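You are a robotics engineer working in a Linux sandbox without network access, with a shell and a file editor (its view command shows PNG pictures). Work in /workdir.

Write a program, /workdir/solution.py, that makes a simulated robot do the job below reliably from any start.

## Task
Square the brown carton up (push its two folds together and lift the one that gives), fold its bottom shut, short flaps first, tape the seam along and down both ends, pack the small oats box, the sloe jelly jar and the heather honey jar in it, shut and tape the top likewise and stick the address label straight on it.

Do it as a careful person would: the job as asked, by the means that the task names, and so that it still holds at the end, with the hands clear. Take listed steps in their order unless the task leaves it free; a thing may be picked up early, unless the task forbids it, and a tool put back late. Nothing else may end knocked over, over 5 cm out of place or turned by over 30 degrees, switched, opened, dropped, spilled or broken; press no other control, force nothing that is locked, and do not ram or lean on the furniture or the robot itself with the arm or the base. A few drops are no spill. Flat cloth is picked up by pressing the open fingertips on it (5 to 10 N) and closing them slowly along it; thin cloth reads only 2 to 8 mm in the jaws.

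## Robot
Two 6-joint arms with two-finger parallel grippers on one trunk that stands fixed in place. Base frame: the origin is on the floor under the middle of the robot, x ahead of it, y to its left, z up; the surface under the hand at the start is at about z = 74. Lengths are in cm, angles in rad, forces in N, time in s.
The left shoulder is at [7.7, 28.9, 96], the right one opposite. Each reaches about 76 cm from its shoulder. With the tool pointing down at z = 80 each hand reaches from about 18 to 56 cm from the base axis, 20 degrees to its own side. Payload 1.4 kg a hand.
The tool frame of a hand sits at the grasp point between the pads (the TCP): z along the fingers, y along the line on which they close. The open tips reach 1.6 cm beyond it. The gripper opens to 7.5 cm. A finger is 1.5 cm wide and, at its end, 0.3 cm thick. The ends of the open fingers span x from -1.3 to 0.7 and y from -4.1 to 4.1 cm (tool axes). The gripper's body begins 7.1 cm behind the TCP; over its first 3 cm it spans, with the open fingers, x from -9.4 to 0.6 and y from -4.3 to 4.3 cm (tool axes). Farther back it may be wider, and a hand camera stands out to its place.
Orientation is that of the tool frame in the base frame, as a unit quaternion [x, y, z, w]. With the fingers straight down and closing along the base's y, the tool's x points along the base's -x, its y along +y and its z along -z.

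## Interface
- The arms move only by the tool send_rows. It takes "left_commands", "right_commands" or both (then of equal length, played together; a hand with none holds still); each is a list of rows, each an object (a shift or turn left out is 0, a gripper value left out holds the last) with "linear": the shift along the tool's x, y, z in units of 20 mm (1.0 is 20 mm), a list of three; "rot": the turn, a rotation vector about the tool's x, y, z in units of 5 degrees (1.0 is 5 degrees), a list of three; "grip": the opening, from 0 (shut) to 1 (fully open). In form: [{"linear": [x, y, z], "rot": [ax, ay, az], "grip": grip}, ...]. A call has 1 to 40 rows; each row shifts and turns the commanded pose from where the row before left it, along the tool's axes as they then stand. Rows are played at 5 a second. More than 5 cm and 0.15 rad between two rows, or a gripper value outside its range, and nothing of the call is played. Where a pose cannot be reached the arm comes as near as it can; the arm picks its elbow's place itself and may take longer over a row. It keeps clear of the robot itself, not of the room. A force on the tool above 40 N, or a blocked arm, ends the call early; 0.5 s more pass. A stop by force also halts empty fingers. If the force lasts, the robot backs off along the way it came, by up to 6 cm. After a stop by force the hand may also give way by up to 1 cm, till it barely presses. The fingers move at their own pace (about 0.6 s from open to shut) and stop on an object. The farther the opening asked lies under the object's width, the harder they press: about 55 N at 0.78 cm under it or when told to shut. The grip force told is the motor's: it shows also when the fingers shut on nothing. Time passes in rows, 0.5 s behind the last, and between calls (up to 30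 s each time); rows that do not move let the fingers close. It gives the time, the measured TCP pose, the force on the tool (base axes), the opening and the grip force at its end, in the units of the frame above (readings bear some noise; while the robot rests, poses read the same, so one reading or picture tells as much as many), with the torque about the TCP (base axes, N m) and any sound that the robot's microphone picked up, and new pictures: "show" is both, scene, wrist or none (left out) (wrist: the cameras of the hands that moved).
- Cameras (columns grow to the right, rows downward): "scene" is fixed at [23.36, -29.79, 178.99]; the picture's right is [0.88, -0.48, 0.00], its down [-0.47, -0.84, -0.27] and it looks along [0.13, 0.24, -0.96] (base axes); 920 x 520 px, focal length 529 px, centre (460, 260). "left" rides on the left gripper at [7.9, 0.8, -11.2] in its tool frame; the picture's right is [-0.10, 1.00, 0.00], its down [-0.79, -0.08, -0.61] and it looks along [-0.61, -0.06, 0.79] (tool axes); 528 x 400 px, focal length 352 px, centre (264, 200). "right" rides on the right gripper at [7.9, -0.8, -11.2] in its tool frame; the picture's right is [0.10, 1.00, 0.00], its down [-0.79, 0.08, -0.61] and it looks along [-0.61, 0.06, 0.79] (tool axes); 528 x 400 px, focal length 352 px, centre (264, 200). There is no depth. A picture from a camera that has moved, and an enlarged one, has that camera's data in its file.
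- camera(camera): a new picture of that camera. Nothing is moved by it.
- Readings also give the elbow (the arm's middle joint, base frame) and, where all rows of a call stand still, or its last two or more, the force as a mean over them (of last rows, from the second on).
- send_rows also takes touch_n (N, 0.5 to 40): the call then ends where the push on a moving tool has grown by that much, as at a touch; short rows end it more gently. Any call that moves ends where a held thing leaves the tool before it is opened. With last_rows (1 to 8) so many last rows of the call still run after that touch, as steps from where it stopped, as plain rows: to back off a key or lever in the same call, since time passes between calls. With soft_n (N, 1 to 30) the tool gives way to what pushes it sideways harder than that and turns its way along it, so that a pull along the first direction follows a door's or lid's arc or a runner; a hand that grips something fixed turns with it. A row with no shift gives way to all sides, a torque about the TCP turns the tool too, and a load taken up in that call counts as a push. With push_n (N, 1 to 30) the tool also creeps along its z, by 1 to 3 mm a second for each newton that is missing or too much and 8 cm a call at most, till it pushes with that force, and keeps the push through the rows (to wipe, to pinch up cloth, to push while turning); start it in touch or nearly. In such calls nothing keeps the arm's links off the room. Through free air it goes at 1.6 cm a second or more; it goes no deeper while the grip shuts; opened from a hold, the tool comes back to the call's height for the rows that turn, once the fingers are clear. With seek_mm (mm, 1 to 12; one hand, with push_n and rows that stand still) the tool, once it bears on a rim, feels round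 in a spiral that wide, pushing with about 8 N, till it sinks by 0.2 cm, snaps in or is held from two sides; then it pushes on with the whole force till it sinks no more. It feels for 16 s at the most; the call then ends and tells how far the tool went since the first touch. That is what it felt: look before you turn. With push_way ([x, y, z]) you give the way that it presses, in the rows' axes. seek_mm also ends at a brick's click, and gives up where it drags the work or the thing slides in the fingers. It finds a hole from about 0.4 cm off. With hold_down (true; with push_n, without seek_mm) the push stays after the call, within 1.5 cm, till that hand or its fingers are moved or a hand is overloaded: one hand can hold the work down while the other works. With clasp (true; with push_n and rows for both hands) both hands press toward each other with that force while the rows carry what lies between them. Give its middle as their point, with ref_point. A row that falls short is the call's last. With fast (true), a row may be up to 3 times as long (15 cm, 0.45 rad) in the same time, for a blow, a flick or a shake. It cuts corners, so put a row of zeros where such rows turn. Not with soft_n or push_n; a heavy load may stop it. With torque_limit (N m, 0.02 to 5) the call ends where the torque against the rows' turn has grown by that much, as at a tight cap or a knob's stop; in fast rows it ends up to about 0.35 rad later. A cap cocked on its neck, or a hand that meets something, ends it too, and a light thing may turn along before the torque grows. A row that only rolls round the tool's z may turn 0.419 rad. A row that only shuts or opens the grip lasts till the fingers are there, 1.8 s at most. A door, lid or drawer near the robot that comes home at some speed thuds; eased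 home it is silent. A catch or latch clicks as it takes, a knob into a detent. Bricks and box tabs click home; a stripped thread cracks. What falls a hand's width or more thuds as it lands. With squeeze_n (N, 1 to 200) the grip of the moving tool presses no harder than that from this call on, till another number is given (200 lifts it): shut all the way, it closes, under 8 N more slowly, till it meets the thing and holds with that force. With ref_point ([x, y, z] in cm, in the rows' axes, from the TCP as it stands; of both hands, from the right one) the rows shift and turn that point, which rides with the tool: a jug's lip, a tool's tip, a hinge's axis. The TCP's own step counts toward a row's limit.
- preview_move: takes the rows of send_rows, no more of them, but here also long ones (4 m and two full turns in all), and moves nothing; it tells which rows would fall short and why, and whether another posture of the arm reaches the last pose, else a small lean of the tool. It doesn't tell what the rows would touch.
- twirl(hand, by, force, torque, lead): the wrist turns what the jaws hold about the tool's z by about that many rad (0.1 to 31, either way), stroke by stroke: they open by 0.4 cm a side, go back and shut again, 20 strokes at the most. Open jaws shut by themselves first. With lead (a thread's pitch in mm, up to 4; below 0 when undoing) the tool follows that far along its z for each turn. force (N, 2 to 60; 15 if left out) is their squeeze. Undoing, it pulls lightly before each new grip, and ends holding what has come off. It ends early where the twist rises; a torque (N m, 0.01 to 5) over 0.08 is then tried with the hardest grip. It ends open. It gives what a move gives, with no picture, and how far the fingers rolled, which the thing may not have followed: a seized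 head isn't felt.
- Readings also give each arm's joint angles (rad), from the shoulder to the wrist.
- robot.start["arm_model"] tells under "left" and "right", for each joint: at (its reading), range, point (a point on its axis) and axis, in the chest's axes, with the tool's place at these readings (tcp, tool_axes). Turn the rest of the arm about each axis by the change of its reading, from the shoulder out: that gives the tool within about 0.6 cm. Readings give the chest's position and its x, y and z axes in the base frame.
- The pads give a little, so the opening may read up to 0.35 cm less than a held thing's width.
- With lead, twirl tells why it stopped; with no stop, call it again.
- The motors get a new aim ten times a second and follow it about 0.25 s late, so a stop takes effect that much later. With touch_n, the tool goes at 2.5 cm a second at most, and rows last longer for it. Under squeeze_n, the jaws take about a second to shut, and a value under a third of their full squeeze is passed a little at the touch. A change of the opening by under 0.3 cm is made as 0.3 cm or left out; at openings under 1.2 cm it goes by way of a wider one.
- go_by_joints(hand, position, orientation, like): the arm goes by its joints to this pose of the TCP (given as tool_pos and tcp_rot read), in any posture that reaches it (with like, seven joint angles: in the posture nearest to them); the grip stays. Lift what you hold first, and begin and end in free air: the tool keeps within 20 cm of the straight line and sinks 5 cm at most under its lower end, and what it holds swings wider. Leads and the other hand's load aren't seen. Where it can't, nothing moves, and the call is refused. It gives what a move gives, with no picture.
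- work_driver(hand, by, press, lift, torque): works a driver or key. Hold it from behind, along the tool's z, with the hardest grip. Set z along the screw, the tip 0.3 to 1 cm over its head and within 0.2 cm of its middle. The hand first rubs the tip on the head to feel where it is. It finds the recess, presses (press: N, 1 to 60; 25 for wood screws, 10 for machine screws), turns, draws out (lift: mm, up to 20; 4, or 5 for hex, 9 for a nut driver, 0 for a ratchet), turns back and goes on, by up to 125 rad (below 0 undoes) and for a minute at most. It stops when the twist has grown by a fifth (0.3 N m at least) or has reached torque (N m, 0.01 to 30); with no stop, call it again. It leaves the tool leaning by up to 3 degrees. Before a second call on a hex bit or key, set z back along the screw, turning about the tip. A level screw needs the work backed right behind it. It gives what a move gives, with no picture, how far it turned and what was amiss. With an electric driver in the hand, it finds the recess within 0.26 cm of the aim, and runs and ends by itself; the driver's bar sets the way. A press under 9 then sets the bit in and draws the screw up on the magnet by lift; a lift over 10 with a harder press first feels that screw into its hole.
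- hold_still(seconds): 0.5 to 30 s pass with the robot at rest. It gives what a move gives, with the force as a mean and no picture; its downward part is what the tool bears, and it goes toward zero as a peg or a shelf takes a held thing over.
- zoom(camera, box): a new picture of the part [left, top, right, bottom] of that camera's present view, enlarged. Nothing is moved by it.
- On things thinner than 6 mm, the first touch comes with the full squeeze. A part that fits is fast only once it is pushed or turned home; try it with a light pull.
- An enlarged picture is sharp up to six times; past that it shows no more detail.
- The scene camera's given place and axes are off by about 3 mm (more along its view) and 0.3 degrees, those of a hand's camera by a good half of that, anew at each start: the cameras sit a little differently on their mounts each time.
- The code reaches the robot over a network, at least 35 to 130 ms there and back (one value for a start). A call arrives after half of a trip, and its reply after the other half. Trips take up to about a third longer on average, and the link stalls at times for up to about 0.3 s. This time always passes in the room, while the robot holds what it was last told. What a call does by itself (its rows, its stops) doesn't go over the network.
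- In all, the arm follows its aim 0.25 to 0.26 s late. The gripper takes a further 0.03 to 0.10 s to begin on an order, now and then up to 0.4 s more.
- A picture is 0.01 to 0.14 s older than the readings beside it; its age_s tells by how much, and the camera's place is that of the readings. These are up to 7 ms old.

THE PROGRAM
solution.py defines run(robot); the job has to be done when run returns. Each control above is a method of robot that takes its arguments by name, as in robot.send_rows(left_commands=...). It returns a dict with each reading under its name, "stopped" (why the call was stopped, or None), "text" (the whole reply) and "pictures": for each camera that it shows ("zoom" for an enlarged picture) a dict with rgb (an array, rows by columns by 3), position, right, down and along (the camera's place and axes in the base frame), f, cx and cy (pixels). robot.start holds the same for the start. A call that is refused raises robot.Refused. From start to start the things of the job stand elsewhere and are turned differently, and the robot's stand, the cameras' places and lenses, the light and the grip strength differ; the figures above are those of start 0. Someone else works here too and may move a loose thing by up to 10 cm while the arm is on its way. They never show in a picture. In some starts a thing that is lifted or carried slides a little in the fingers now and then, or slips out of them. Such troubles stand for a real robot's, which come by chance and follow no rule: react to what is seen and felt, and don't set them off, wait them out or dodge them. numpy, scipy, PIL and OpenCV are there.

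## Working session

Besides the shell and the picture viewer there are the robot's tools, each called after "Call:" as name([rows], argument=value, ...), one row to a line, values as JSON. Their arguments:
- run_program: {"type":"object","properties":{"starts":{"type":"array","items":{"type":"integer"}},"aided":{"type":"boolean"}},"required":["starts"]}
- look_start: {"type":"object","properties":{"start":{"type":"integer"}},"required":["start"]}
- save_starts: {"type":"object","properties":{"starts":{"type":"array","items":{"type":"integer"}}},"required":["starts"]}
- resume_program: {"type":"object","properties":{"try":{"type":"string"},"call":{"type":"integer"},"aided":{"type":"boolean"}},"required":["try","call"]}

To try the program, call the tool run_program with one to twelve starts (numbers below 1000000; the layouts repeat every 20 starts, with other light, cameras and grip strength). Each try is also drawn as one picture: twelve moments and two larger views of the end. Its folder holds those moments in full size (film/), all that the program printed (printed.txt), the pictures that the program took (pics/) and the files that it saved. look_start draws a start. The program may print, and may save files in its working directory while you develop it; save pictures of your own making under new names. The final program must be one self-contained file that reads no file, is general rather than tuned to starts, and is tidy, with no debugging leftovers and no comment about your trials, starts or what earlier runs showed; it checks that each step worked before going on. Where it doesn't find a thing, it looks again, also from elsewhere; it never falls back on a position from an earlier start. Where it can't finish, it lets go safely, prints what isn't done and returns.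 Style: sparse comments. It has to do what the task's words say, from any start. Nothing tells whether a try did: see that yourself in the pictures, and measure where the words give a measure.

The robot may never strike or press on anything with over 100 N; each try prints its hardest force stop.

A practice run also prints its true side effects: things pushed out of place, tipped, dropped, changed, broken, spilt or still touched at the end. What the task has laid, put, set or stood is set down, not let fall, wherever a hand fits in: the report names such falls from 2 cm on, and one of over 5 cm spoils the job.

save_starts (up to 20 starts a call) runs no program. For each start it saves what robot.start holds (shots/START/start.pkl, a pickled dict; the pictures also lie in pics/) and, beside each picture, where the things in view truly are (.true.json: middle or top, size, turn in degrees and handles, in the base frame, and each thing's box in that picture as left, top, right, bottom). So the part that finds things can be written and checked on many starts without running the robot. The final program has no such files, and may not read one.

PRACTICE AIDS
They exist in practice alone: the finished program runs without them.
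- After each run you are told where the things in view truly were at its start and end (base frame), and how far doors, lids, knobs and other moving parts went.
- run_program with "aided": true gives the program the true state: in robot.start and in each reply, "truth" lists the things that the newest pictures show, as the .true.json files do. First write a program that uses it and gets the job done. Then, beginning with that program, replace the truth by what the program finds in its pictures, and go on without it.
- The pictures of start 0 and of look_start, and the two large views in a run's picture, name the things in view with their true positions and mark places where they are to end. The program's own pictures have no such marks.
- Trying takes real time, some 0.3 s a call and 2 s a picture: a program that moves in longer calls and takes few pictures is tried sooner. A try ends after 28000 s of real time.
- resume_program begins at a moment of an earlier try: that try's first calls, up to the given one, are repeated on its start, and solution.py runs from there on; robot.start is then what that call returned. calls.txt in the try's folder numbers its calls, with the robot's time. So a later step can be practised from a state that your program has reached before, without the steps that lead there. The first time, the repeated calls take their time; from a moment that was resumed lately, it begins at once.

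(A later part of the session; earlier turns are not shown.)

View /workdir/pics/z.jpg

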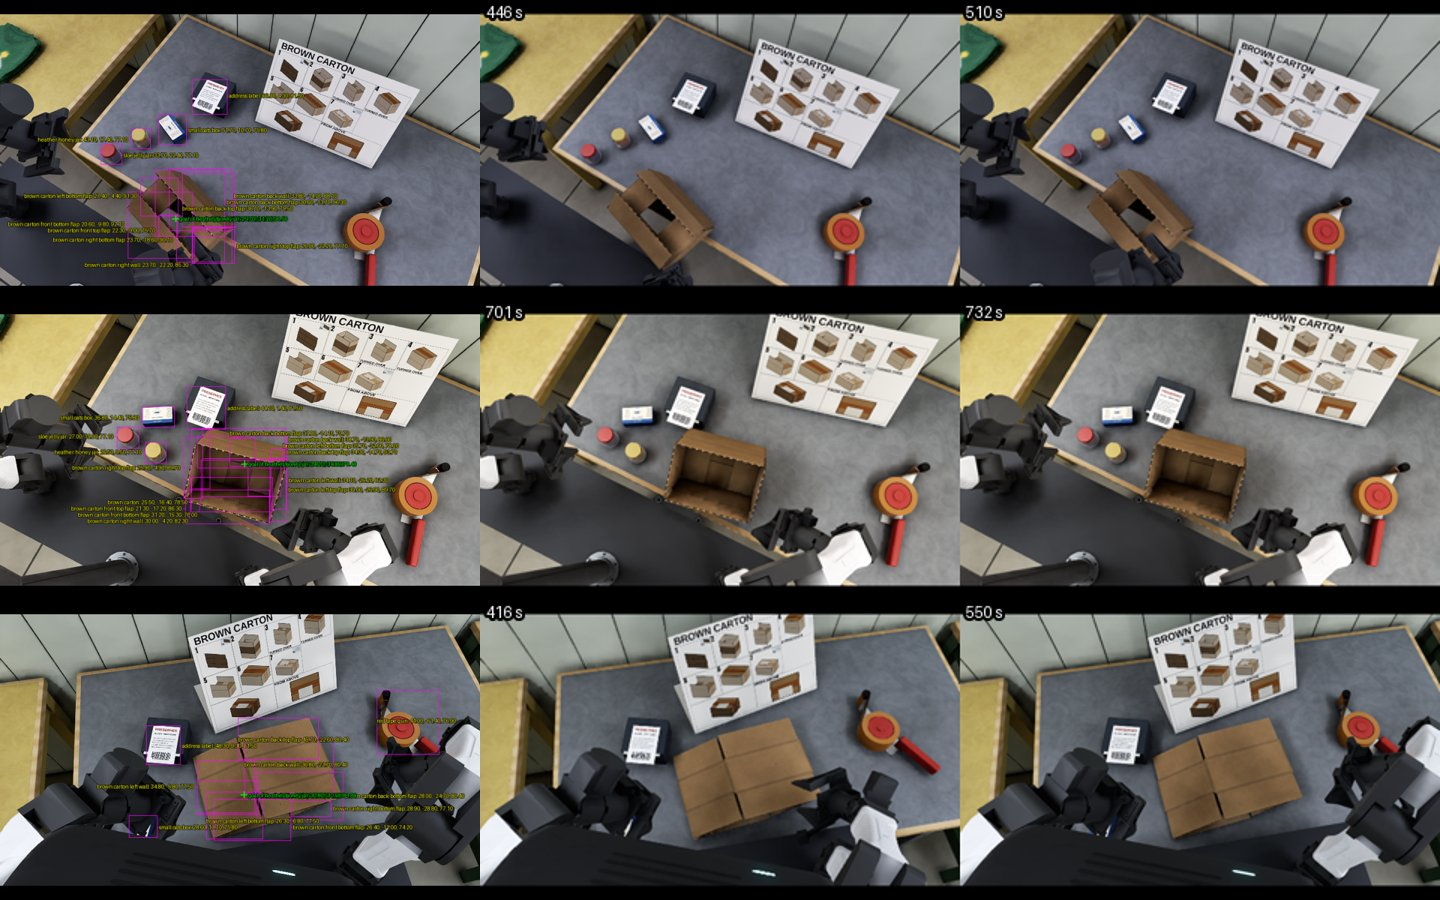

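```bash
cd /workdir/dev; sed -n '/^def back_hand/,/^class Folder/p' s_flaps.py | cut -c1-200; sed -n '/    def fold_long/,/    def stands_up/p' s_flaps.py | cut -c1-220; sed -n '/^def clasping/,/^def /p;/    def clasp/,/    def spin/p' s_tape.py | cut -c1-200; grep -n 'def ' s_tape.py s_flaps.py | cut -c1-110 | tr '\n' ';'
```

```text
def back_hand(carton, blocks, deep):
    variants, flap, angle = [], carton.blocks("back", "right flap"), deg(carton.flaps["back"])
    for tilt, roll, along, lean in itertools.product((-33, -22, -10, 0, 12), (1, -1), (5.7,) if deep else (3, 5), (0,) if deep else (0, 10, 20)):
        leant = lean + (0 if deep else np.clip(angle - 15, 0, 30))
        steps = (angle, leant, BOARD, 4.6), (0, 0, 4.0, -0.2) if deep else (leant, leant, BOARD, 4.6), *(step[:4] for step in HOOK)
        way = [astride(carton, "back", along + 2 * (roll > 0 and not deep), tilt, roll, *step) for step in steps]
        cramped = deep * max(0, -clearance(balls("right", way[1], 4.0)[2 * len(FINGER):], flap))
        variants.append((abs(tilt + 22) / 60 + lean / 25 + along / 20 + 2 * cramped, way[1:], way))
    return pick("right", variants, blocks, opening=3.0)


def front_hand(carton, blocks, other):
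    sweep = [block(*carton.but(back=rad(a)).panels()["back flap"]) for a in (25, 45, 65)]
    variants = []
    for along, tilt, (first, last), roll in itertools.product((-3, -5, -7), (33, 42), ((0, 35), (8, 35), (0, 45), (0, 25)), (0, -20)):
        at = lambda s: turn(carton.a, rad(first + s * (last - first))) @ leaning(carton, "left", tilt) @ turn(Z, -s * rad(roll))
        way = [touching(p, at(s), push) for a, r, s, *_ in PLOUGH for p, push in [on_flap(carton, "front", along, r, a)]]
        start = touching(on_flap(carton, "front", along, 5.8, min(10, deg(carton.flaps["front"])), 3.2)[0], at(0), carton.b)
        cramped = max(0, 0.8 - clearance(balls("left", way[-1]), sweep))
        variants.append((cramped + abs(along) / 15 + tilt / 60 + first / 15 + last / 100, [start] + way))
    return pick("left", variants, blocks, other=other)


def flaring_hand(carton, hand, name, along, most, blocks, other):
    """A fingertip bends the flap outward from within."""
    _, way, inward, _ = carton.wall(name)
    variants = []
    for tilt, lean, roll in itertools.product((0, 15, -15, 30, -30, 42, -42), (0, 10, -10, 22), (1, -1)):
        R = axes(math.tan(rad(tilt)) * way - math.tan(rad(lean)) * inward - Z, x=roll * way)
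        steps = []
        for angle, r, off in ((0, 5.6, 2.5), (most / 3, 5.6, 0), (2 * most / 3, 5.4, 0), (most, 5.2, 0)):
            p, push = on_flap(carton, name, along, r, angle, -BOARD - off)
            steps.append((touching(p, R, -push), -push * (0 if off else (0.45 - angle / 110) * CREASE[name] / r)))
        variants.append((abs(tilt) / 60 + abs(lean) / 40, [T for T, _ in steps] + [backed(steps[0][0], 0, 3)], steps))
    return pick(hand, variants, blocks + carton.blocks(name + " flap", name), other=other)


class Folder(Opener):
    def fold_long(self, deep):
        """The right hand stands astride the back flap and keeps the short flap under it down;
        the left ploughs the front flap down with its sloped side and keeps it there."""
        carton, fixed = self.carton, self.around()
        room, (_, _, back) = back_hand(carton, fixed, deep)
        print('   back', round(room, 1))  #D
        room, (_, front) = front_hand(carton, fixed, np.vstack([balls("right", T, 4 if deep else 3) for T in back[1:]]))
        print('   front', round(room, 1))  #D
        self.travel(left=ease("left", pose(-3 * carton.a - carton.b) @ front[0]), grips={"left": 0})
        self.travel(right=ease("right", backed(back[0], 4.5)), grips={"right": 4.5})
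        self.go("right", back[0], speed=8)
        down = -(9 if deep else 2) * Z
        if deep:
            self.go("right", [blend(back[0], back[1], 0.4), pushing("right", back[1], down)], grip=4.0, speed=6)
        else:
            self.go("right", back[1], grip=0, rest=3, squeeze_n=25)
        self.go("left", ease("left", front[0]), speed=10)
        k, held, more, drift = 0, self.at("right"), 0.0, np.zeros(3)
        while k < len(PLOUGH):
            a, r, _, force, way = PLOUGH[k]
            push = on_flap(carton, "front", 0, r, way)[1]
            self.move(left=pushing("left", pose(drift) @ front[k + 1], (force + more) * push), speed=8,
                      right=pushing("right", back[1], down - drift - (force + more) * push * [1, 1, 0]))
            drift = -self.miss("right", held) * [1, 1, 0]
            lag, slid = np.array([push, np.cross(carton.a, push)]) @ self.miss("left", pose(drift) @ front[k + 1])
            print('   plough', a, round(lag, 1), round(slid, 1), drift[:2].round(1), round(more, 1))  #D
            if PEEK: self.peek()  #D
            k, more = (k + 1, more) if lag < 1.5 and slid + min(0, lag) < 1.8 else (max(0, k - 1), more + 1.5)
            if more > 5:
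                raise Amiss("the front flap does not go down")
        if deep:
            self.go("right", back[0], speed=8)
            self.jaws("right", 0, squeeze_n=25)
            if PEEK: self.peek(); print('      miss', self.miss('right', back[0]), self.force('right'), self.width('right'))  #D
        held, more, lag, drift = self.at("left"), 0.0, 0.0, np.zeros(3)
        for T, (a, _, opening, r, force) in zip(back[2:], HOOK):
            push, pinched = on_flap(carton, "back", 0, r, min(87, a - 8 - deg(min(0, lag) / r)))[1], opening < 1
            force *= np.clip((a - deg(carton.flaps["back"])) / (0.4 * a + 7), 0, 1)
            if not pinched and self.width("right") < 1:
                self.jaws("right", opening)
            for _ in range(3):
                self.move(left=pushing("left", front[-1], -15 * Z - drift - 0.5 * (force + more) * push * [1, 1, 0]), speed=8, spin=0.35,
                          right=pushing("right", pose(drift) @ T, min(19, force + more) * push), grips={"right": 0 if pinched else opening})
                drift = -self.miss("left", held) * [1, 1, 0]
                lag = self.miss("right", pose(drift) @ T) @ push
                print('   hook', a, round(lag, 1), self.miss("right", pose(drift) @ T).round(1), drift[:2].round(1), round(more, 1))  #D
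                if PEEK: self.peek()  #D
                if pinched or a > 80 or lag < 0.6:
                    break
                more = min(5, more + 1.5 * lag)
        if abs(self.miss("right", pose(drift) @ T) @ carton.b) > 2.2:
            raise Amiss("the back flap does not go down")
        self.carton = carton.but(**dict.fromkeys(HINGE, math.pi / 2))

    def hold_shut(self):
        """The left hand's open fingers press both long flaps down."""
        carton = self.carton
        variants = [(abs(tilt - 30) / 40, [astride(carton, "front", -6, tilt, -1, 90, 0, 5.0, 5.0)]) for tilt in (20, 30, 40)]
        room, (_, (shut,)) = pick("left", variants, self.around(), opening=5.0, other=self.cloud("right"))
        print('   hold', round(room, 1))  #D
        ridge = FLAP * max(0, *(math.cos(carton.flaps[name]) for name in LONG_FLAPS))
        self.travel(left=ease("left", backed(shut, 0, 3 + ridge)), grips={"left": 5.0 + ridge / 2})
        self.go("left", backed(shut, 0, 0.5), speed=8)
        self.go("left", pushing("left", shut, -HOLD * Z), grip=5.0, speed=8)
        self.carton, self.pressing = carton.but(**dict.fromkeys(HINGE, math.pi / 2)), shut
        print('   held shut', self.miss('left', shut))  #D
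        if PEEK: self.peek()  #D
        if abs(self.miss("left", shut) @ carton.b) > 1.7:
            raise Amiss("the long flaps are not held down")

    def stands_up(self, name):
def clasping_hands(carton, spot, blocks):
    """Fingertips on the end walls, which hold only with their broad edge. They turn with the carton as far as they can."""
    parts = np.linspace(0, 1, 7)
    states, pivot = [tumbled(carton, spot, s) for s in parts], (0, -1.5, -1.2) if carton.u[2] > 0.5 else (0, 0, 2.4)
    plans = []
    for sweep in (90, 75, 60):
        rooms, ways = [], {}
        for hand in SIDE:
            variants = []
            for slope, first, roll in itertools.product((47, 41, 55), range(10, 86, 10), (1, -1)):
                way = []
                for c, s in zip(states, parts):
                    inward, down = SIDE[hand] * c.a, turn(c.a, rad(first - min(sweep, 90 * s))) @ -Z
                    R = axes(math.cos(rad(slope)) * inward + math.sin(rad(slope)) * down, x=roll * np.cross(inward, down))
                    way.append(touching(apply(c.T, pivot) - (LONG + BOARD) * inward, R, inward))
                cramped = max(0, 1.6 - min(margin(hand, way[k], worked=states[k].blocks()) for k in (0, 6)))
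                variants.append((abs(slope - 49) / 20 + abs(first - sweep / 2) / 150 + cramped, way, way))
            room, (cost, _, ways[hand]) = pick(hand, variants, blocks, 2.5)
            rooms.append(room - cost)
        plans.append((min(rooms) + sweep / 25, ways, states))
        print('   clasp', sweep, np.round(rooms, 1))  #D
        if min(rooms) > 1.4:
            break
    return max(plans, key=lambda plan: plan[0])[1:]


class Turner(Taper):
    def tumble(self, spot):
        ways, states = clasping_hands(self.carton, spot, self.around())
        off = lambda h, k, up=0: ease(h, pose(up * Z - 2.5 * SIDE[h] * states[k].a) @ ways[h][k])
        hold = lambda h, k, up, lift: pushing(h, ease(h, backed(ways[h][k], 0, up)), 9 * SIDE[h] * states[k].a + lift * Z)
        self.approach(**{h: off(h, 0, 2) for h in SIDE}, grips=SHUT)
        self.move(**{h: [off(h, 0), ways[h][0], hold(h, 0, 0, 0)] for h in SIDE}, speed=7)
        if PEEK: self.peek()  #D
        self.maybe = [states[-1], self.carton]
        self.move(**{h: [hold(h, k, 1.6, 0.7) for k in range(6)] for h in SIDE}, speed=8, spin=0.4)
        if PEEK: self.peek()  #D
        self.move(**{h: hold(h, 6, -0.6, -1) for h in SIDE}, speed=5)
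        if PEEK: self.peek()  #D
        self.move(**{h: [backed(ways[h][6], 0, -0.3), off(h, 6), off(h, 6, 3)] for h in SIDE}, speed=7)
        self.carton = states[-1]
        self.park()

    def spin(self, spot, by):
        """Turns the carton by this angle, or by the part of it that the hands have room for."""
        plans = []
        for part in (1, 0.75, 0.55, 0.35):
            plans.append((*spinning_hands(self.carton, spot, part * by, self.around()), 0.8 if abs(part * by) > SLIGHT else 6.0))
            if plans[-1][0] > 0.3 or abs(part * by) <= SLIGHT:
                break
        room, ways, after, squeeze = max(plans, key=lambda plan: plan[0])
        print('   spin', round(deg(by)), part, round(room, 1))  #D
        self.approach(**{h: ease(h, pose(4 * Z - 2 * way[0][1]) @ way[0][0]) for h, way in ways.items()}, grips=SHUT)
        self.move(**{h: [pose(-2 * way[0][1]) @ way[0][0]] + [pushing(h, T, squeeze * inward) for T, inward in way] for h, way in ways.items()}, speed=8)
        self.move(**{h: [way[-1][0]] + [ease(h, pose(up * Z - 2.5 * way[-1][1]) @ way[-1][0]) for up in (0, 5)] for h, way in ways.items()}, speed=10)
        self.look(after, loose=3.0, bend=0.02)
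s_tape.py:5:def gun_at(p, way, slope):;s_tape.py:14:    def wielding(self, gun, force=0 * Z):;s_tape.py:19:    def take_gun(self):;s_tape.py:25:    def put_gun(self):;s_tape.py:28:    def roll(self, *steps, mend=0.3):;s_tape.py:37:    def stroke(self):;s_tape.py:64:    def taped(self):;s_tape.py:87:def spinning_hands(carton, spot, by, blocks):;s_tape.py:113:def tumbled(carton, spot, s):;s_tape.py:123:def clasping_hands(carton, spot, blocks):;s_tape.py:150:    def tumble(self, spot):;s_tape.py:166:    def spin(self, spot, by):;s_flaps.py:11:def touching(p, R, push):;s_flaps.py:17:def leaning(carton, hand, tilt):;s_flaps.py:22:def on_flap(carton, name, along, r, angle, off=0.0):;s_flaps.py:30:def raking(carton, hand, last, blocks, other=None):;s_flaps.py:48:def pinching(carton, name, along, tilt, roll, deep=3.4):;s_flaps.py:54:def shearing_hands(now, spot, blocks):;s_flaps.py:78:def astride(carton, name, along, tilt, roll, angle, lean, opening, r):;s_flaps.py:85:def back_hand(carton, blocks, deep):;s_flaps.py:96:def front_hand(carton, blocks, other):;s_flaps.py:108:def flaring_hand(carton, hand, name, along, most, blocks, other):;s_flaps.py:123:    def flare(self):;s_flaps.py:130:    def spread(self):;s_flaps.py:147:    def shear(self, spot):;s_flaps.py:160:    def pinch(self, hand, name, other):;s_flaps.py:172:    def rake(self, most, holder=None):;s_flaps.py:220:    def fold_long(self, deep):;s_flaps.py:274:    def hold_shut(self):;s_flaps.py:290:    def stands_up(self, name):;s_flaps.py:304:    def lift_off(self, hand):;
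```

```bash
cd /workdir/dev; sed -n '1,10p;76,84p;290,305p' s_flaps.py | cut -c1-210; sed -n '113,121p' s_tape.py | cut -c1-200; sed -n '14,36p;56,175p' s_look.py | grep -v '#D$' | cut -c1-200; grep -h -E '^   open ' /workdir/runs/164_start204/log.txt | cut -c1-80; grep -h -A1 '== raise_tube' /workdir/runs/16[34]*/log.txt | grep -o ' th[0-9]* ' | tr '\n' ' '; grep -h -E 'stand room' /workdir/runs/16[34]*/log.txt | awk '{printf $3" "}'; grep -h sites /workdir/runs/164_start201/log.txt; grep -c 'back flap does not' /workdir/runs/1[46][4-8]*/log.txt /workdir/runs/163*/log.txt | grep -v ':0'
```

```text
# ---------------------------------------------------------------- folding an end shut

CREASE = {"left": 34, "right": 34, "front": 54, "back": 54}
LONG_FLAPS = "front", "back"
HOLD = 19
ACROSS = {"left": "right", "right": "left", "front": "back", "back": "front"}




def astride(carton, name, along, tilt, roll, angle, lean, opening, r):
    """Tool pose with the outer fingertip on a flap and the inner one beyond its edge."""
    _, way, inward, _ = carton.wall(name)
    up, across = (carton.u * math.cos(rad(a)) + inward * math.sin(rad(a)) for a in (lean, lean + 90))
    return tip(on_flap(carton, name, along, r, angle)[0] + opening / 2 * across, axes(math.tan(rad(tilt)) * way - up, x=roll * way))


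    def stands_up(self, name):
        """Whether the latest views show card where this flap would stand out from the shut carton."""
        c = self.carton
        hull = boxes([(frame, size + 1.6) for frame, size in c.panels().values()])
        for angle in (0, 15, 30, 42):
            points, found = np.array([on_flap(c, name, along, r, angle)[0] for along in range(-9, 10, 2) for r in (4.5, 6.5)]), []
            for view in self.views:
                uv = project(view.pic, points)
                found += [*view.read("brown", uv)[view.clear(uv, (points - view.eye) @ view.pic["along"]) & (view.cast(uv, *hull)[1] < 0)]]
            print('   stands', name, angle, len(found), round(np.mean(found or [0]), 2))  #D
            if len(found) > 7 and np.mean(found) > 0.92:
                return True
        return False

    def lift_off(self, hand):
        self.go(hand, [pushing(hand, self.at(hand), -3 * Z), ease(hand, backed(self.at(hand), 0, 4))], speed=10)
def tumbled(carton, spot, s):
    """The carton part of the way through a quarter turn that takes its top away from the robot and its middle to the spot."""
    local = apply(inv(carton.T), carton.cloud()[:, :3])
    middle = (local.min(0) + local.max(0)) / 2
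    yaw = turn(Z, s * wrap(FACING - azimuth(carton.a)))
    at = (1 - s) * apply(carton.T, middle) + s * vec(*spot, 0)
    c = carton.but(tip(at, yaw @ turn(carton.a, -s * math.pi / 2) @ carton.T[:3, :3], middle))
    return c.but(pose((TABLE + BOARD / 2 - c.cloud()[:, 2].min()) * Z) @ c.T)

def skewed(hand, p):
    """Joint offsets p[:6], with the foot moved so that the tool at home is off by p[6:]."""
    moved = chain(hand, HOME, np.r_[p[:6], 0, 0, 0])[0] - chain(hand, HOME, AS_READ)[0]
    return np.r_[p[:6], p[6:] - moved[:3, 3]]


def vantages(hand, target, distances, slopes):
    """Poses, with their joint readings, that have the target in the free part of the hand's picture."""
    eye, camera = mount(hand)
    for slope, around, roll in itertools.product(np.radians(slopes), *[np.radians(np.arange(0, 360, 20))] * 2):
        back = heading(around) * math.cos(slope) + Z * math.sin(slope)
        R = axes(-back, x=heading(roll)) @ turn(X, -0.27) @ camera.T
        for distance in distances:
            T = tip(target + distance * back, R, eye)
            q, room = solve(hand, T)
            if room > 0.12 and q[0] > -1.2:
                yield T, q


def hidden(eye, points, cloud):
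    """The share of the points that the balls hide from this eye."""
    rays, centres = points - eye, cloud[:, :3] - eye
    along = rays @ centres.T / np.linalg.norm(rays, axis=1)[:, None]
    places, found = guess.o + vec(*itertools.product(*[np.arange(-24, 25, 2)] * 2, [0])), []
    for k in np.radians(np.arange(-84, 91, 12)):
        p, score = places[:, None] + points @ turn(Z, k).T, 0
        for view in views:
            uv = np.nan_to_num(project(view.pic, p))
            score += (view.clear(uv, (p - view.eye) @ view.pic["along"]) * (view.read("brown", uv) - 0.6)).mean(1)
        found.append((score.max(), guess.but(pose(places[score.argmax()], turn(Z, k) @ guess.T[:3, :3]))))
    return [carton for _, carton in sorted(found, key=lambda f: -f[0])[:count]]


class Seer(Mover):
    def __init__(self, robot):
        super().__init__(robot)
        self.grey, self.places, self.rim, self.maybe, self.missed, self.slack = {}, {}, [], [], [], 0.03
        self.scene, self.lost = robot.start["pictures"]["scene"], {}

    def view(self, camera, box=None, pic=None):
        pic = pic or self.picture(camera, box)
        if camera not in self.grey:
            self.grey[camera] = table_colour([pic, self.robot.start["pictures"][camera]])
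        grown = lambda cloud, by: cloud + vec(0, 0, 0, by)
        hiding = np.vstack([grown(self.cloud(h)[:2 * len(FINGER)], 0.35) if h == camera else grown(self.cloud(h), 1.3) for h in SIDE])
        if camera in SIDE:
            pic = carried(pic, self.at(camera) @ inv(self.reading(camera)))
        view = View(pic, self.grey[camera], hiding)
        view.hide([BODY])
        view.hide(self.rim, 0, 99)
        view.hand = camera if camera in SIDE else None
        if view.hand:
            view.tool, view.q = self.at(camera), solve(camera, self.at(camera))[0]
            view.cover[300:] = 0
        return view

    def views_of(self, target, span, hands=SIDE):
        """An enlarged scene picture round the target, and one of each hand that has it before its camera."""
        views, size = [], vec(*self.scene["rgb"].shape[1::-1])
        middle = project(self.scene, target)
        half = size / size[1] * min(size[1], self.scene["f"] * span / ((target - self.scene["position"]) @ self.scene["along"])) / 2
        if (np.abs(middle - size / 2) < size / 2 + 10).all():
            middle = np.clip(middle, half, size - half)
            views.append(self.view("scene", [*(middle - half), *(middle + half)]))
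        for hand in hands:
            eye, camera = mount(hand)
            x, y, z = camera.T @ (apply(inv(self.at(hand)), target) - eye)
            if 8 < z < 60 and abs(x) < 0.75 * z + span / 8 and abs(y + 0.15 * z) < 0.42 * z + span / 8:
                views.append(self.view(hand))
        return views

    def vantage(self, hand, target, distances, price, other, slopes=(85, 70, 55, 42)):
        blocks = self.around() + (self.carton.blocks() if self.carton else [])
        variants = [(price(T, q), T) for T, q in vantages(hand, target, distances, slopes)]
        for _, T in sorted(variants, key=lambda v: v[0]):
            if margin(hand, T, blocks, self.width(hand), self.load[hand], other=other + vec(0, 0, 0, 3)) > 3:
                return T
        return self.at(hand)

    def watch(self, targets, distances, shown, hands=SIDE):
        """Takes the hands to where each sees its target and hides little of the `shown` points from the scene camera."""
        at = {h: self.at(h) for h in SIDE}
        for h in hands:
            here = solve(h, at[h])[0]
            price = lambda T, q: 4 * hidden(self.scene["position"], shown, balls(h, T)) + 0.25 * np.linalg.norm(q - here) - SIDE[h] * (T[1, 3] - targets[h][1]) / 60
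            at[h] = self.vantage(h, targets[h], distances, price, self.cloud(OTHER[h], at[OTHER[h]]))
        self.travel(**{h: at[h] for h in hands})

    def park(self, *hands, facing=None, clear=np.zeros((0, 4))):
        """Takes idle hands out of the way, to where they watch the carton, if need be from a given side."""
        carton, at = self.carton, {h: self.at(h) for h in SIDE}
        shown, work = carton.cloud()[::3, :3], np.array([[*carton.o[:2], TABLE + 20, 17]])
        for h in hands or SIDE:
            here = solve(h, at[h])[0]
            price = lambda T, q: (5 * hidden(self.scene["position"], shown, balls(h, T)) + 0.2 * np.linalg.norm(q - here) + 0.4 * abs(q[4] - 1.57)
                                  + max(0, 26 - SIDE[h] * (T[1, 3] - carton.o[1])) / 8 + max(0, 6 - between(balls(h, T), work)) / 2
                                  + (0 if facing is None else 8 * max(0, 0.7 - unit(apply(T, mount(h)[0]) - carton.o) @ facing)))
            at[h] = self.vantage(h, carton.o, (36, 44, 52), price, np.vstack([self.cloud(OTHER[h], at[OTHER[h]]), clear]), (62, 48, 35, 24))
        self.travel(**{h: at[h] for h in hands or SIDE})

    def glance(self, *guesses, loose=2.0, **spreads):
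        """The likeliest of these guesses at the carton, as seen from where the hands are; None if that is unclear."""
        guesses = guesses or [self.carton]
        self.views = self.views_of(guesses[0].o, 50)
        spreads = {"shear": self.slack, **spreads}
        found = [track(self.views, guess, loose, **spreads) for guess in guesses] if self.views else [(None, 0, 9)]
        carton, share, doubt = max(found, key=lambda f: f[1])
        return carton if share > 0.4 and doubt < 0.3 else None

    def look(self, *guesses, hands=SIDE, **spreads):
        """Finds the carton again, if need be from elsewhere and far from where it should be."""
        guesses = guesses or self.maybe or [self.carton]
        if guesses is self.maybe:
            spreads["loose"] = 3.0
        found = self.glance(*guesses, **spreads)
        self.carton = found or guesses[0]
        if not found and hands:
            self.park(*hands)
            found = self.glance(*guesses, **spreads)
        if not found:
            views = [self.view(camera) for camera in ("scene", *SIDE)]
            starts = [start for guess in guesses for start in hunt(views, guess)]
            carton, share, doubt = max((track(views, start, **{**spreads, "loose": 3.0}) for start in starts), key=lambda f: f[1])
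            found = self.glance(carton, **spreads) or (carton if share > 0.35 else None)
        if not found:
            raise Amiss("the carton is not where or as it should be")
        self.carton, self.maybe = found, []
        return found

    def approach(self, left=None, right=None, **how):
        """Travels to the carton, and makes sure that it still lies as it did."""
        self.travel(left, right, **how)
        before = self.carton
        seen = self.glance(loose=1.0, bend=0.05)
        if not seen and self.views and track(self.views, before, 0.3)[1] < 0.2:
            raise Amiss("the carton has been moved")
        if seen:
            self.carton = before.but(seen.T, seen.angle)
            if np.abs(self.carton.cloud() - before.cloud()).max() > 2.2:
                raise Amiss("the carton has been moved")

   open 1.8 [ 43.86 -37.    81.  ] [30.73 -2.33 73.79]
   open 12.0 [ 37.9  -26.59  83.69] [33.95 -1.77 73.94]
   open 11.8 [ 36.9  -25.04  83.95] [34.47 -0.49 73.87]
 th61   th1   th65   th0   th76   th1   th76   th1   th81   th0   th59   th1   th23   th23   th23   th23   th23   th23   th23   th23   th35   th75   th2   th71   th58   th63   th135   th63   th1   th53   th80   th1  1.4 2.0 2.0 2.0 1.8 2.0 -1.3 -1.3 -1.3 -1.4 -1.4 -1.8 -1.4 -1.6 -0.4 2.0 2.0 2.0 -0.8 1.1 2.0 2.0 2.0    sites [ 36. -19.] [ 29.  -14.5] 18.5 36.0
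   sites [ 36. -19.] [ 29.  -14.5] 18.5 36.0
   sites [ 36. -19.] [ 29.  -14.5] 18.5 36.0
/workdir/runs/145_start120/log.txt:7
/workdir/runs/146_start120/log.txt:3
/workdir/runs/164_start208/log.txt:1
/workdir/runs/164_start215/log.txt:2
/workdir/runs/164_start216/log.txt:1
/workdir/runs/163_start212/log.txt:1
```

```bash
cd /workdir/dev; wc -l *.py | tail -40; cat final.sh; cat b.sh
```

```text
   264 s_look.py
   191 s_lost.py
    13 s_main.py
   207 s_open.py
   123 s_pack.py
   178 s_tape.py
   252 see.py
    19 t1.py
    10 t10.py
    13 t11.py
    10 t12.py
     6 t13.py
    13 t14.py
    12 t15.py
     5 t16.py
    22 t17.py
    14 t18.py
    16 t19.py
    19 t2.py
    10 t20.py
    15 t21.py
    11 t22.py
     6 t23.py
    18 t24.py
    14 t25.py
    12 t26.py
     8 t27.py
    17 t28.py
    12 t29.py
    11 t3.py
    11 t4.py
     6 t5.py
    14 t6.py
    20 t7.py
    25 t8.py
    26 t9.py
    14 tidy.py
    24 tools.py
    16 v1.py
 14753 total
cd /workdir/dev
cat kin.py rig.py body.py job.py see.py s_look.py s_open.py s_flaps.py s_carry.py s_tape.py s_pack.py s_lost.py s_label.py s_job.py s_main.py | grep -v '#D$' > ../solution.py
python3 tidy.py ../solution.py > tidy.log; python3 -m py_compile ../solution.py && python3 lint.py ../solution.py x && wc ../solution.py && cp ../solution.py final_$(date +%H%M).py
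# b.sh UNTIL [RUN CK]
cd /workdir/dev; [ -n "$2" ] && python3 res.py $2 $3
echo -e "\ndef run(robot):\n    global PEEK; PEEK=${PEEK:-False}; TRIES.update(${TRIES:+tries=$TRIES})\n    drive(robot, $1)" > main_dev.py
cat kin.py rig.py body.py job.py see.py s_look.py s_open.py s_flaps.py s_carry.py s_tape.py s_pack.py s_lost.py s_label.py s_job.py dbg.py $([ -n "$2" ] && echo resume.py) ${MAIN:-main_dev.py} > ../solution.py; python3 -m py_compile ../solution.py && python3 lint.py ../solution.py && echo built
```

```bash
cd /workdir/dev; cat s_label.py
```

```text
# ---------------------------------------------------------------- the label

LABEL, NIP, DROOP, PATCH = vec(11.4, 7.6, 0.02), 1.5, rad(40), -2.6


def nipping(p, way):
    return tip(p, axes(way * math.cos(rad(30)) - Z * math.sin(rad(30)), x=np.cross(way, Z)))


def label_grasp(x):
    way = heading(x[2])
    return nipping(apply(on_table(x), (NIP - LABEL[0] / 2, 0, 7.5)), way), way


class Labeller(Retriever):
    sticky = stuck = False

    def clear_feeder(self):
        """Shifts the carton aside if it stands where the hand has to go for the label."""
        T, way = label_grasp(self.places["label"])
        swept = np.vstack([balls("left", ease("left", pose(up * Z - back * way) @ T), 5.0) for back, up in ((0, 0), (4, 1), (10, 8))])
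        for _ in range(4):
            c = self.carton
            print('   feeder room', round(clearance(swept, c.blocks()), 1))  #D
            if clearance(swept, c.blocks()) > 0.5:
                break
            place = self.site(*c.o[:2], lambda p: clearance(swept, c.but(standing(p, FACING, UPRIGHT).T).blocks()) > 2.5)
            self.spin(place, np.clip(wrap(FACING - azimuth(c.a)), -SLIGHT, SLIGHT))
            self.park()
            self.look(bend=0.01)

    def take_label(self):
        for _ in range(4):
            before = self.places["label"]
            self.clear_feeder()
            T, way = label_grasp(before)
            near = ease("left", pose(Z - 4 * way) @ T)
            self.travel(left=ease("left", backed(near, 0, 3)), grips={"left": 5.0})
            self.go("left", near, speed=8)
            self.settle("left", near, tries=1)
            self.find("label", "left")
            if np.abs((self.places["label"] - before) * (1, 1, 10)).max() < 2:
                break
            self.rise(5, ["left"])
        T, way = label_grasp(self.places["label"])
        T = ease("left", T)
        self.go("left", pose(-2.5 * way) @ T, grip=3.0, speed=5)
        self.go("left", T, speed=4)
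        self.settle("left", T, tries=1, within=0.4)
        self.jaws("left", 0, squeeze_n=20)
        for _ in range(3):
            if self.width("left") > 0.25:  # the feeder's lip is in the jaws too
                self.jaws("left", 1.6)
                self.shift("left", -0.9 * way, speed=3)
                self.jaws("left", 0)
                show(self, 'nipped anew', ['left'])  #D
        self.sticky = True
        show(self, 'nipped', ('left',))  #D
        T = self.at("left")
        self.go("left", [ease("left", pose(up * Z - back * way) @ T) for back, up in ((1, 1.5), (3, 3), (6, 5), (10, 8))], speed=4)

    def label_in_hand(self):
        """How far the label reaches beyond the fingertips, how far it lies aside and how it is turned."""
        found = []
        for y in (-3, -12, 5):
            T = ease("left", nipping(vec(self.carton.o[0] - 3, y, TABLE + 22), self.carton.a))
            self.travel(left=T)
            self.settle("left", T, tries=1)
            p, way = apply(self.at("left"), TIP), level(self.at("left")[:3, 2])[0]
            shape = lambda x: [(pose(p + x[3] * Z, turn(Z, azimuth(way)) @ turn(Y, x[4]) @ turn(Z, x[2])) @ pose((x[0] - LABEL[0] / 2, x[1], 0)), LABEL)]
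            x, doubt, share = fit(self.views_of(p + 4 * way, 36, []), shape, (LABEL[0] - NIP, 0, 0, 0, DROOP), (0.7, 1, 0.15, 0.3, 0.2), "white", (2, 1.2, 0.7, 0.4))
            print('   label in hand', x, round(share, 2), doubt)  #D
            found += [(doubt[2], x[:3])] if share > 0.25 else []
            if share > 0.5 and doubt[2] < 0.05:
                break
        if not found:
            self.sticky = False
            raise Amiss("the label is not in the fingers")
        return min(found, key=lambda f: f[0])[1]

    def on_patch(self, a, b, up):
        c = self.carton
        return c.o + a * c.a + (b + PATCH) * c.b + (HINGE["front"] + BOARD + up) * Z

    def dab(self, a, b, up, force=0):
        return pushing("right", touching(self.on_patch(a, b, up), leaning(self.carton, "right", 25), -Z), -force * Z)

    def lay_label(self):
        """The far end goes down first; a right fingertip holds it while the left hand draws off."""
        reach, aside, skew = self.label_in_hand()

        def arc(angle):
            p = self.on_patch(LABEL[0] / 2 - reach * math.cos(rad(angle)), -aside, reach * math.sin(rad(angle)) + 0.4)
            return ease("left", nipping(p, turn(Z, -skew) @ self.carton.a))
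        for _ in range(3):
            before = self.carton
            self.travel(left=ease("left", backed(arc(45), 0, 4)))
            self.settle("left", ease("left", backed(arc(45), 0, 4)), tries=1)
            if gap(before.T, self.look(hands=["right"], loose=1.0, bend=0.01).T)[0] < 2:
                break
        for angle in (52, 42, 32, 20, 10, 0):
            self.go("left", arc(angle) @ inv(self.at("left")) @ self.aim["left"], speed=4)
        self.sticky, self.stuck = False, True
        self.travel(right=self.dab(3.5, 0, 4), grips={"right": 0})
        self.go("right", [self.dab(*step) for step in ((3.5, 0, 0.5), (3.5, 0, 0, 6), (3.5, 0, 1.5), (0.5, 0, 1.5), (0.5, 0, 0, 6))], speed=5)
        self.go("left", backed(self.aim["left"], 0, 0.5), grip=1.3, rest=3)
        self.go("left", [pose(up * Z - back * self.carton.a) @ self.aim["left"] for back, up in ((4, 0), (9, 4))], speed=4)
        self.park("left")
        self.go("right", self.dab(0.5, 0, 2.5), speed=7)

    def press_label(self):
        way = []
        for a, b in ((-2, 0), (-4.6, -2.4), (-4.6, 2.4), (0, 2.4), (0, -2.4), (4.6, -2.4), (4.6, 2.4)):
            way += [self.dab(a, b, 1.8), self.dab(a, b, 0, 6), self.dab(a, b, 1.8)]
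        self.travel(right=self.dab(-2, 0, 2.5), grips={"right": 0})
        self.go("right", way + [self.dab(4.6, 2.4, 5)], speed=7)
        self.park("right")

    def label_on_top(self):
        """The label's place on the carton's top and its turn from the seam, or None."""
        c = self.glance(bend=0.01) or self.carton
        shape = lambda x: [(c.T @ pose((x[0], x[1], HINGE["front"] + BOARD), turn(Z, x[2])), LABEL)]
        x, _, share = fit(self.views, shape, (0, PATCH, 0), (3, 3, 0.3), "white")
        print('   label on top', x, round(share, 2))  #D
        return x if share > 0.3 else None
```

```bash
cd /workdir/dev; cat s_job.py
```

```text
# ---------------------------------------------------------------- the job

def half_turned(carton):
    across = lambda flaps: {name: flaps[ACROSS[name]] for name in HINGE}
    return Carton(carton.T @ pose(R=turn(Z, math.pi)), carton.angle, across(carton.flaps), across(carton.lower))


class Job(Labeller):
    def attempt(self, step, *given, tries=8):
        """Does a step till it tells that it has worked."""
        for self.round in range(tries):
            print(f'== {step.__name__} {given} t{self.last["time"]:.0f}')  #D
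            try:
                for name in list(self.lost):
                    self.retrieve(name)
                if step(*given):
                    return
                reason = "it did not work"
            except Amiss as error:
                reason = str(error)
                print('   AMISS', reason[:100])  #D
                self.recover()
        raise Failed(reason)

    def recover(self):
        """Frees the hands and takes them back, to see how things stand."""
        for _ in range(3):
            try:
                for hand in SIDE:
                    if self.held[hand] and self.width(hand) < width_in(*self.held[hand]) - 1:
                        name, hold = self.held[hand]
                        self.lose(name, self.at(hand) @ inv(hold))
                        self.unload(hand)
                free = [h for h in SIDE if not self.held[h] and not (h == "left" and self.sticky)]
                if free:
                    self.play({h: [self.at(h)] * 2 for h in free}, {h: min(OPENING, self.width(h) + 1.5) for h in free})
                self.rise(5)
                for hand in SIDE:
                    if self.held[hand] and self.due is not None:
                        self.deposit(hand)
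                    elif self.held[hand]:
                        self.put(hand, self.homes[self.held[hand][0]])
                return self.park("right") if self.sticky else self.park()
            except Amiss:
                continue

    def prepare(self):
        self.look(bend=0.01)
        for name in GOODS if self.round else ():
            self.find(name, "left")
        x = max(35, self.edge + 8.5)
        self.bench, self.dock = self.site(38, -13), self.site(x, -9 + (x - 35))
        print('   sites', self.bench, self.dock, self.edge, self.end)  #D
        return self.make_room(self.flat_spot(self.fixed()))

    def open_up(self):
        self.look(shear=0.1, bend=0.02)
        for effort in (1.1, 1.6):
            place = self.carton.angle < 0.35 and self.flat_spot(self.around(), effort)
            if place and place is not self.carton:
                self.drag(place)
        if self.carton.angle < 0.35:
            self.push_open(NOTCHES[self.round % len(NOTCHES)])
        return self.carton.angle > 0.35

    def raise_tube(self):
        before = self.look(shear=0.15, bend=0.05)
        if before.u[2] < 0.9:
            self.stand_up(standing(self.bench, FACING, STILTS, before.angle))
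            self.look(shear=0.15)
        return self.carton.u[2] > 0.9

    def square(self):
        self.look(shear=0.15)
        self.slack = 0.15
        self.shear(standing(self.bench, FACING, STILTS))
        self.park()
        return abs(self.look(shear=0.15).angle - math.pi / 2) < 0.15

    def look_at_flaps(self, hands=SIDE, **choices):
        """Looks which of these angles the flaps are nearest to."""
        return self.look(*(self.carton.but(**dict(zip(choices, np.radians(angles)))) for angles in itertools.product(*choices.values())), hands=hands, bend=0.25)

    def align(self, astray):
        """Takes the carton back to the bench if it is astray or askew."""
        if self.round < 5 and (astray or abs(wrap(azimuth(self.carton.a) - FACING)) > SLIGHT):
            self.swing_to(FACING, self.bench)
            self.park()
            self.look()

    def shut_short(self):
        """On the bottom one hand holds the light carton while the other folds; the goods weigh it down for the top."""
        if self.round == 0:
            self.upright, self.caught = ["right", "left"], bool(self.packed)
        c = self.look_at_flaps(**{h: (deg(self.carton.flaps[h]), 30, 60) for h in self.upright if self.round})
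        leans = [deg(c.flaps[name]) for name in LONG_FLAPS]
        if not self.packed:
            self.align(math.dist(c.o[:2], self.bench) > 6)
        if self.caught or max(leans) > 10 or sum(leans) > 5:
            self.spread()
            self.caught = False
            self.look()
        if self.carton.angle < rad(83) and max(self.carton.flaps[h] for h in SIDE) < rad(25) and not self.packed:
            self.square()
        for hands in [["left", "right"]] if self.packed else [[h] for h in self.upright]:
            done = self.rake({h: 112 if self.packed and h == "right" else 165 for h in hands}, None if self.packed else OTHER[hands[0]])
            self.upright, self.caught = [h for h in self.upright if h not in done], done != hands
            self.park()
            if self.caught:
                return False
            self.look(bend=0.2)
        return True

    def shut_long(self):
        """Long flaps that have been down once spring up only half way, and need no more than pressing."""
        creased, self.creased = self.round > 0 and self.creased, False
        if self.round:
            self.look_at_flaps(**dict.fromkeys(LONG_FLAPS, (50, 90) if creased else (12, 50, 90)))
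        self.align(self.carton.o[0] < 34.5 or math.dist(self.carton.o[:2], self.bench) > 7.5)
        if min(self.carton.flaps[name] for name in LONG_FLAPS) < rad(43) and not creased:
            self.fold_long(deep=bool(self.packed) or self.carton.flaps["right"] < rad(84))
            self.lift_off("left")
            self.hold_shut()
            self.lift_off("right")
        else:
            self.hold_shut()
        self.park("right")
        self.look(hands=["right"], bend=0.02)
        if self.round < 2 and any(self.stands_up(name) for name in LONG_FLAPS):
            raise Amiss("a long flap is not down")
        self.slack, self.creased = 0.03, True
        return self.tape()

    def tape(self):
        self.take_gun()
        self.stroke()
        self.put_gun()
        self.park("right", facing=self.carton.a)
        self.look(bend=0.05)
        return self.taped()

    def swing_to(self, yaw, place):
        """Turns the carton on the table, stroke by stroke; where it has strayed, it is first shifted back."""
        left, astray = wrap(yaw - azimuth(self.carton.a) - 0.5) + 0.5, False
        for _ in range(10):
            if abs(left) < 0.15 and math.dist(self.carton.o[:2], place) < 4:
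                return
            before = azimuth(self.carton.a)
            astray = math.dist(self.carton.o[:2], place) > 3.5 and abs(left) > SLIGHT and not astray
            self.spin(place, 0 if astray else left / max(1, math.ceil(abs(left) / 1.15)))
            left -= wrap(azimuth(self.carton.a) - before)
        raise Amiss("the carton does not turn")

    def turn_round(self):
        self.look(bend=0.05)
        self.swing_to(FACING + math.pi, self.bench)
        self.carton = half_turned(self.carton)
        return True

    def tape_other_end(self):
        self.park()
        self.look(bend=0.05)
        self.hold_shut()
        return self.tape()

    def lay_over(self):
        if self.look(bend=0.02).u[2] > 0.5:
            self.tumble(self.bench)
            self.look(bend=0.02)
        c = self.carton
        if c.u[2] < 0.5:
            self.carton = Carton(lying(c.o, azimuth(c.a), math.pi / 2).T, lower=c.flaps)
        return c.u[2] < 0.5

    def set_upright(self):
        if self.look(bend=0.05).u[2] < 0.5:
            self.tumble(self.dock)
            self.look(bend=0.05)
        return self.carton.u[2] > 0.5

    def widen(self):
        self.look()
        self.flare()
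        self.carton = self.carton.but(left=-0.45, right=-0.45)
        self.park()
        seen = self.look(bend=0.25)
        self.carton = seen.but(front=0, back=0, left=-0.45, right=-0.45)
        return max(seen.flaps[h] for h in SIDE) < -0.1

    def pack(self, name):
        if name not in self.packed:
            self.stow(name)
            self.packed.append(name)
        return True

    def label(self):
        if not (self.sticky or self.stuck):
            self.park()
            self.look(bend=0.01)
            self.take_label()
        if not self.stuck:
            self.lay_label()
        self.press_label()
        x = self.label_on_top()
        if x is None or abs(x[2]) > 0.2:
            raise Failed("it does not lie straight on the top")
        return True

    def look_round(self):
        self.survey()
        self.homes, self.packed = dict(self.places), []
        return True

    def steps(self):
        end = lambda which: [(f"fold the {which}'s short flaps", self.shut_short), (f"fold and tape the {which}'s long flaps", self.shut_long),
                             ("turn the carton round", self.turn_round), (f"tape the {which} down its other end", self.tape_other_end)]
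        return [("find the things", self.look_round), ("make room", self.prepare), ("open the carton", self.open_up), ("stand it up", self.raise_tube),
                ("square it", self.square), *end("bottom"), ("lay it on its side", self.lay_over), ("stand it on its bottom", self.set_upright),
                ("bend its flaps out", self.widen), *[(f"pack the {name}", self.pack, name) for name in GOODS], *end("top"), ("stick the label on", self.label)]
```

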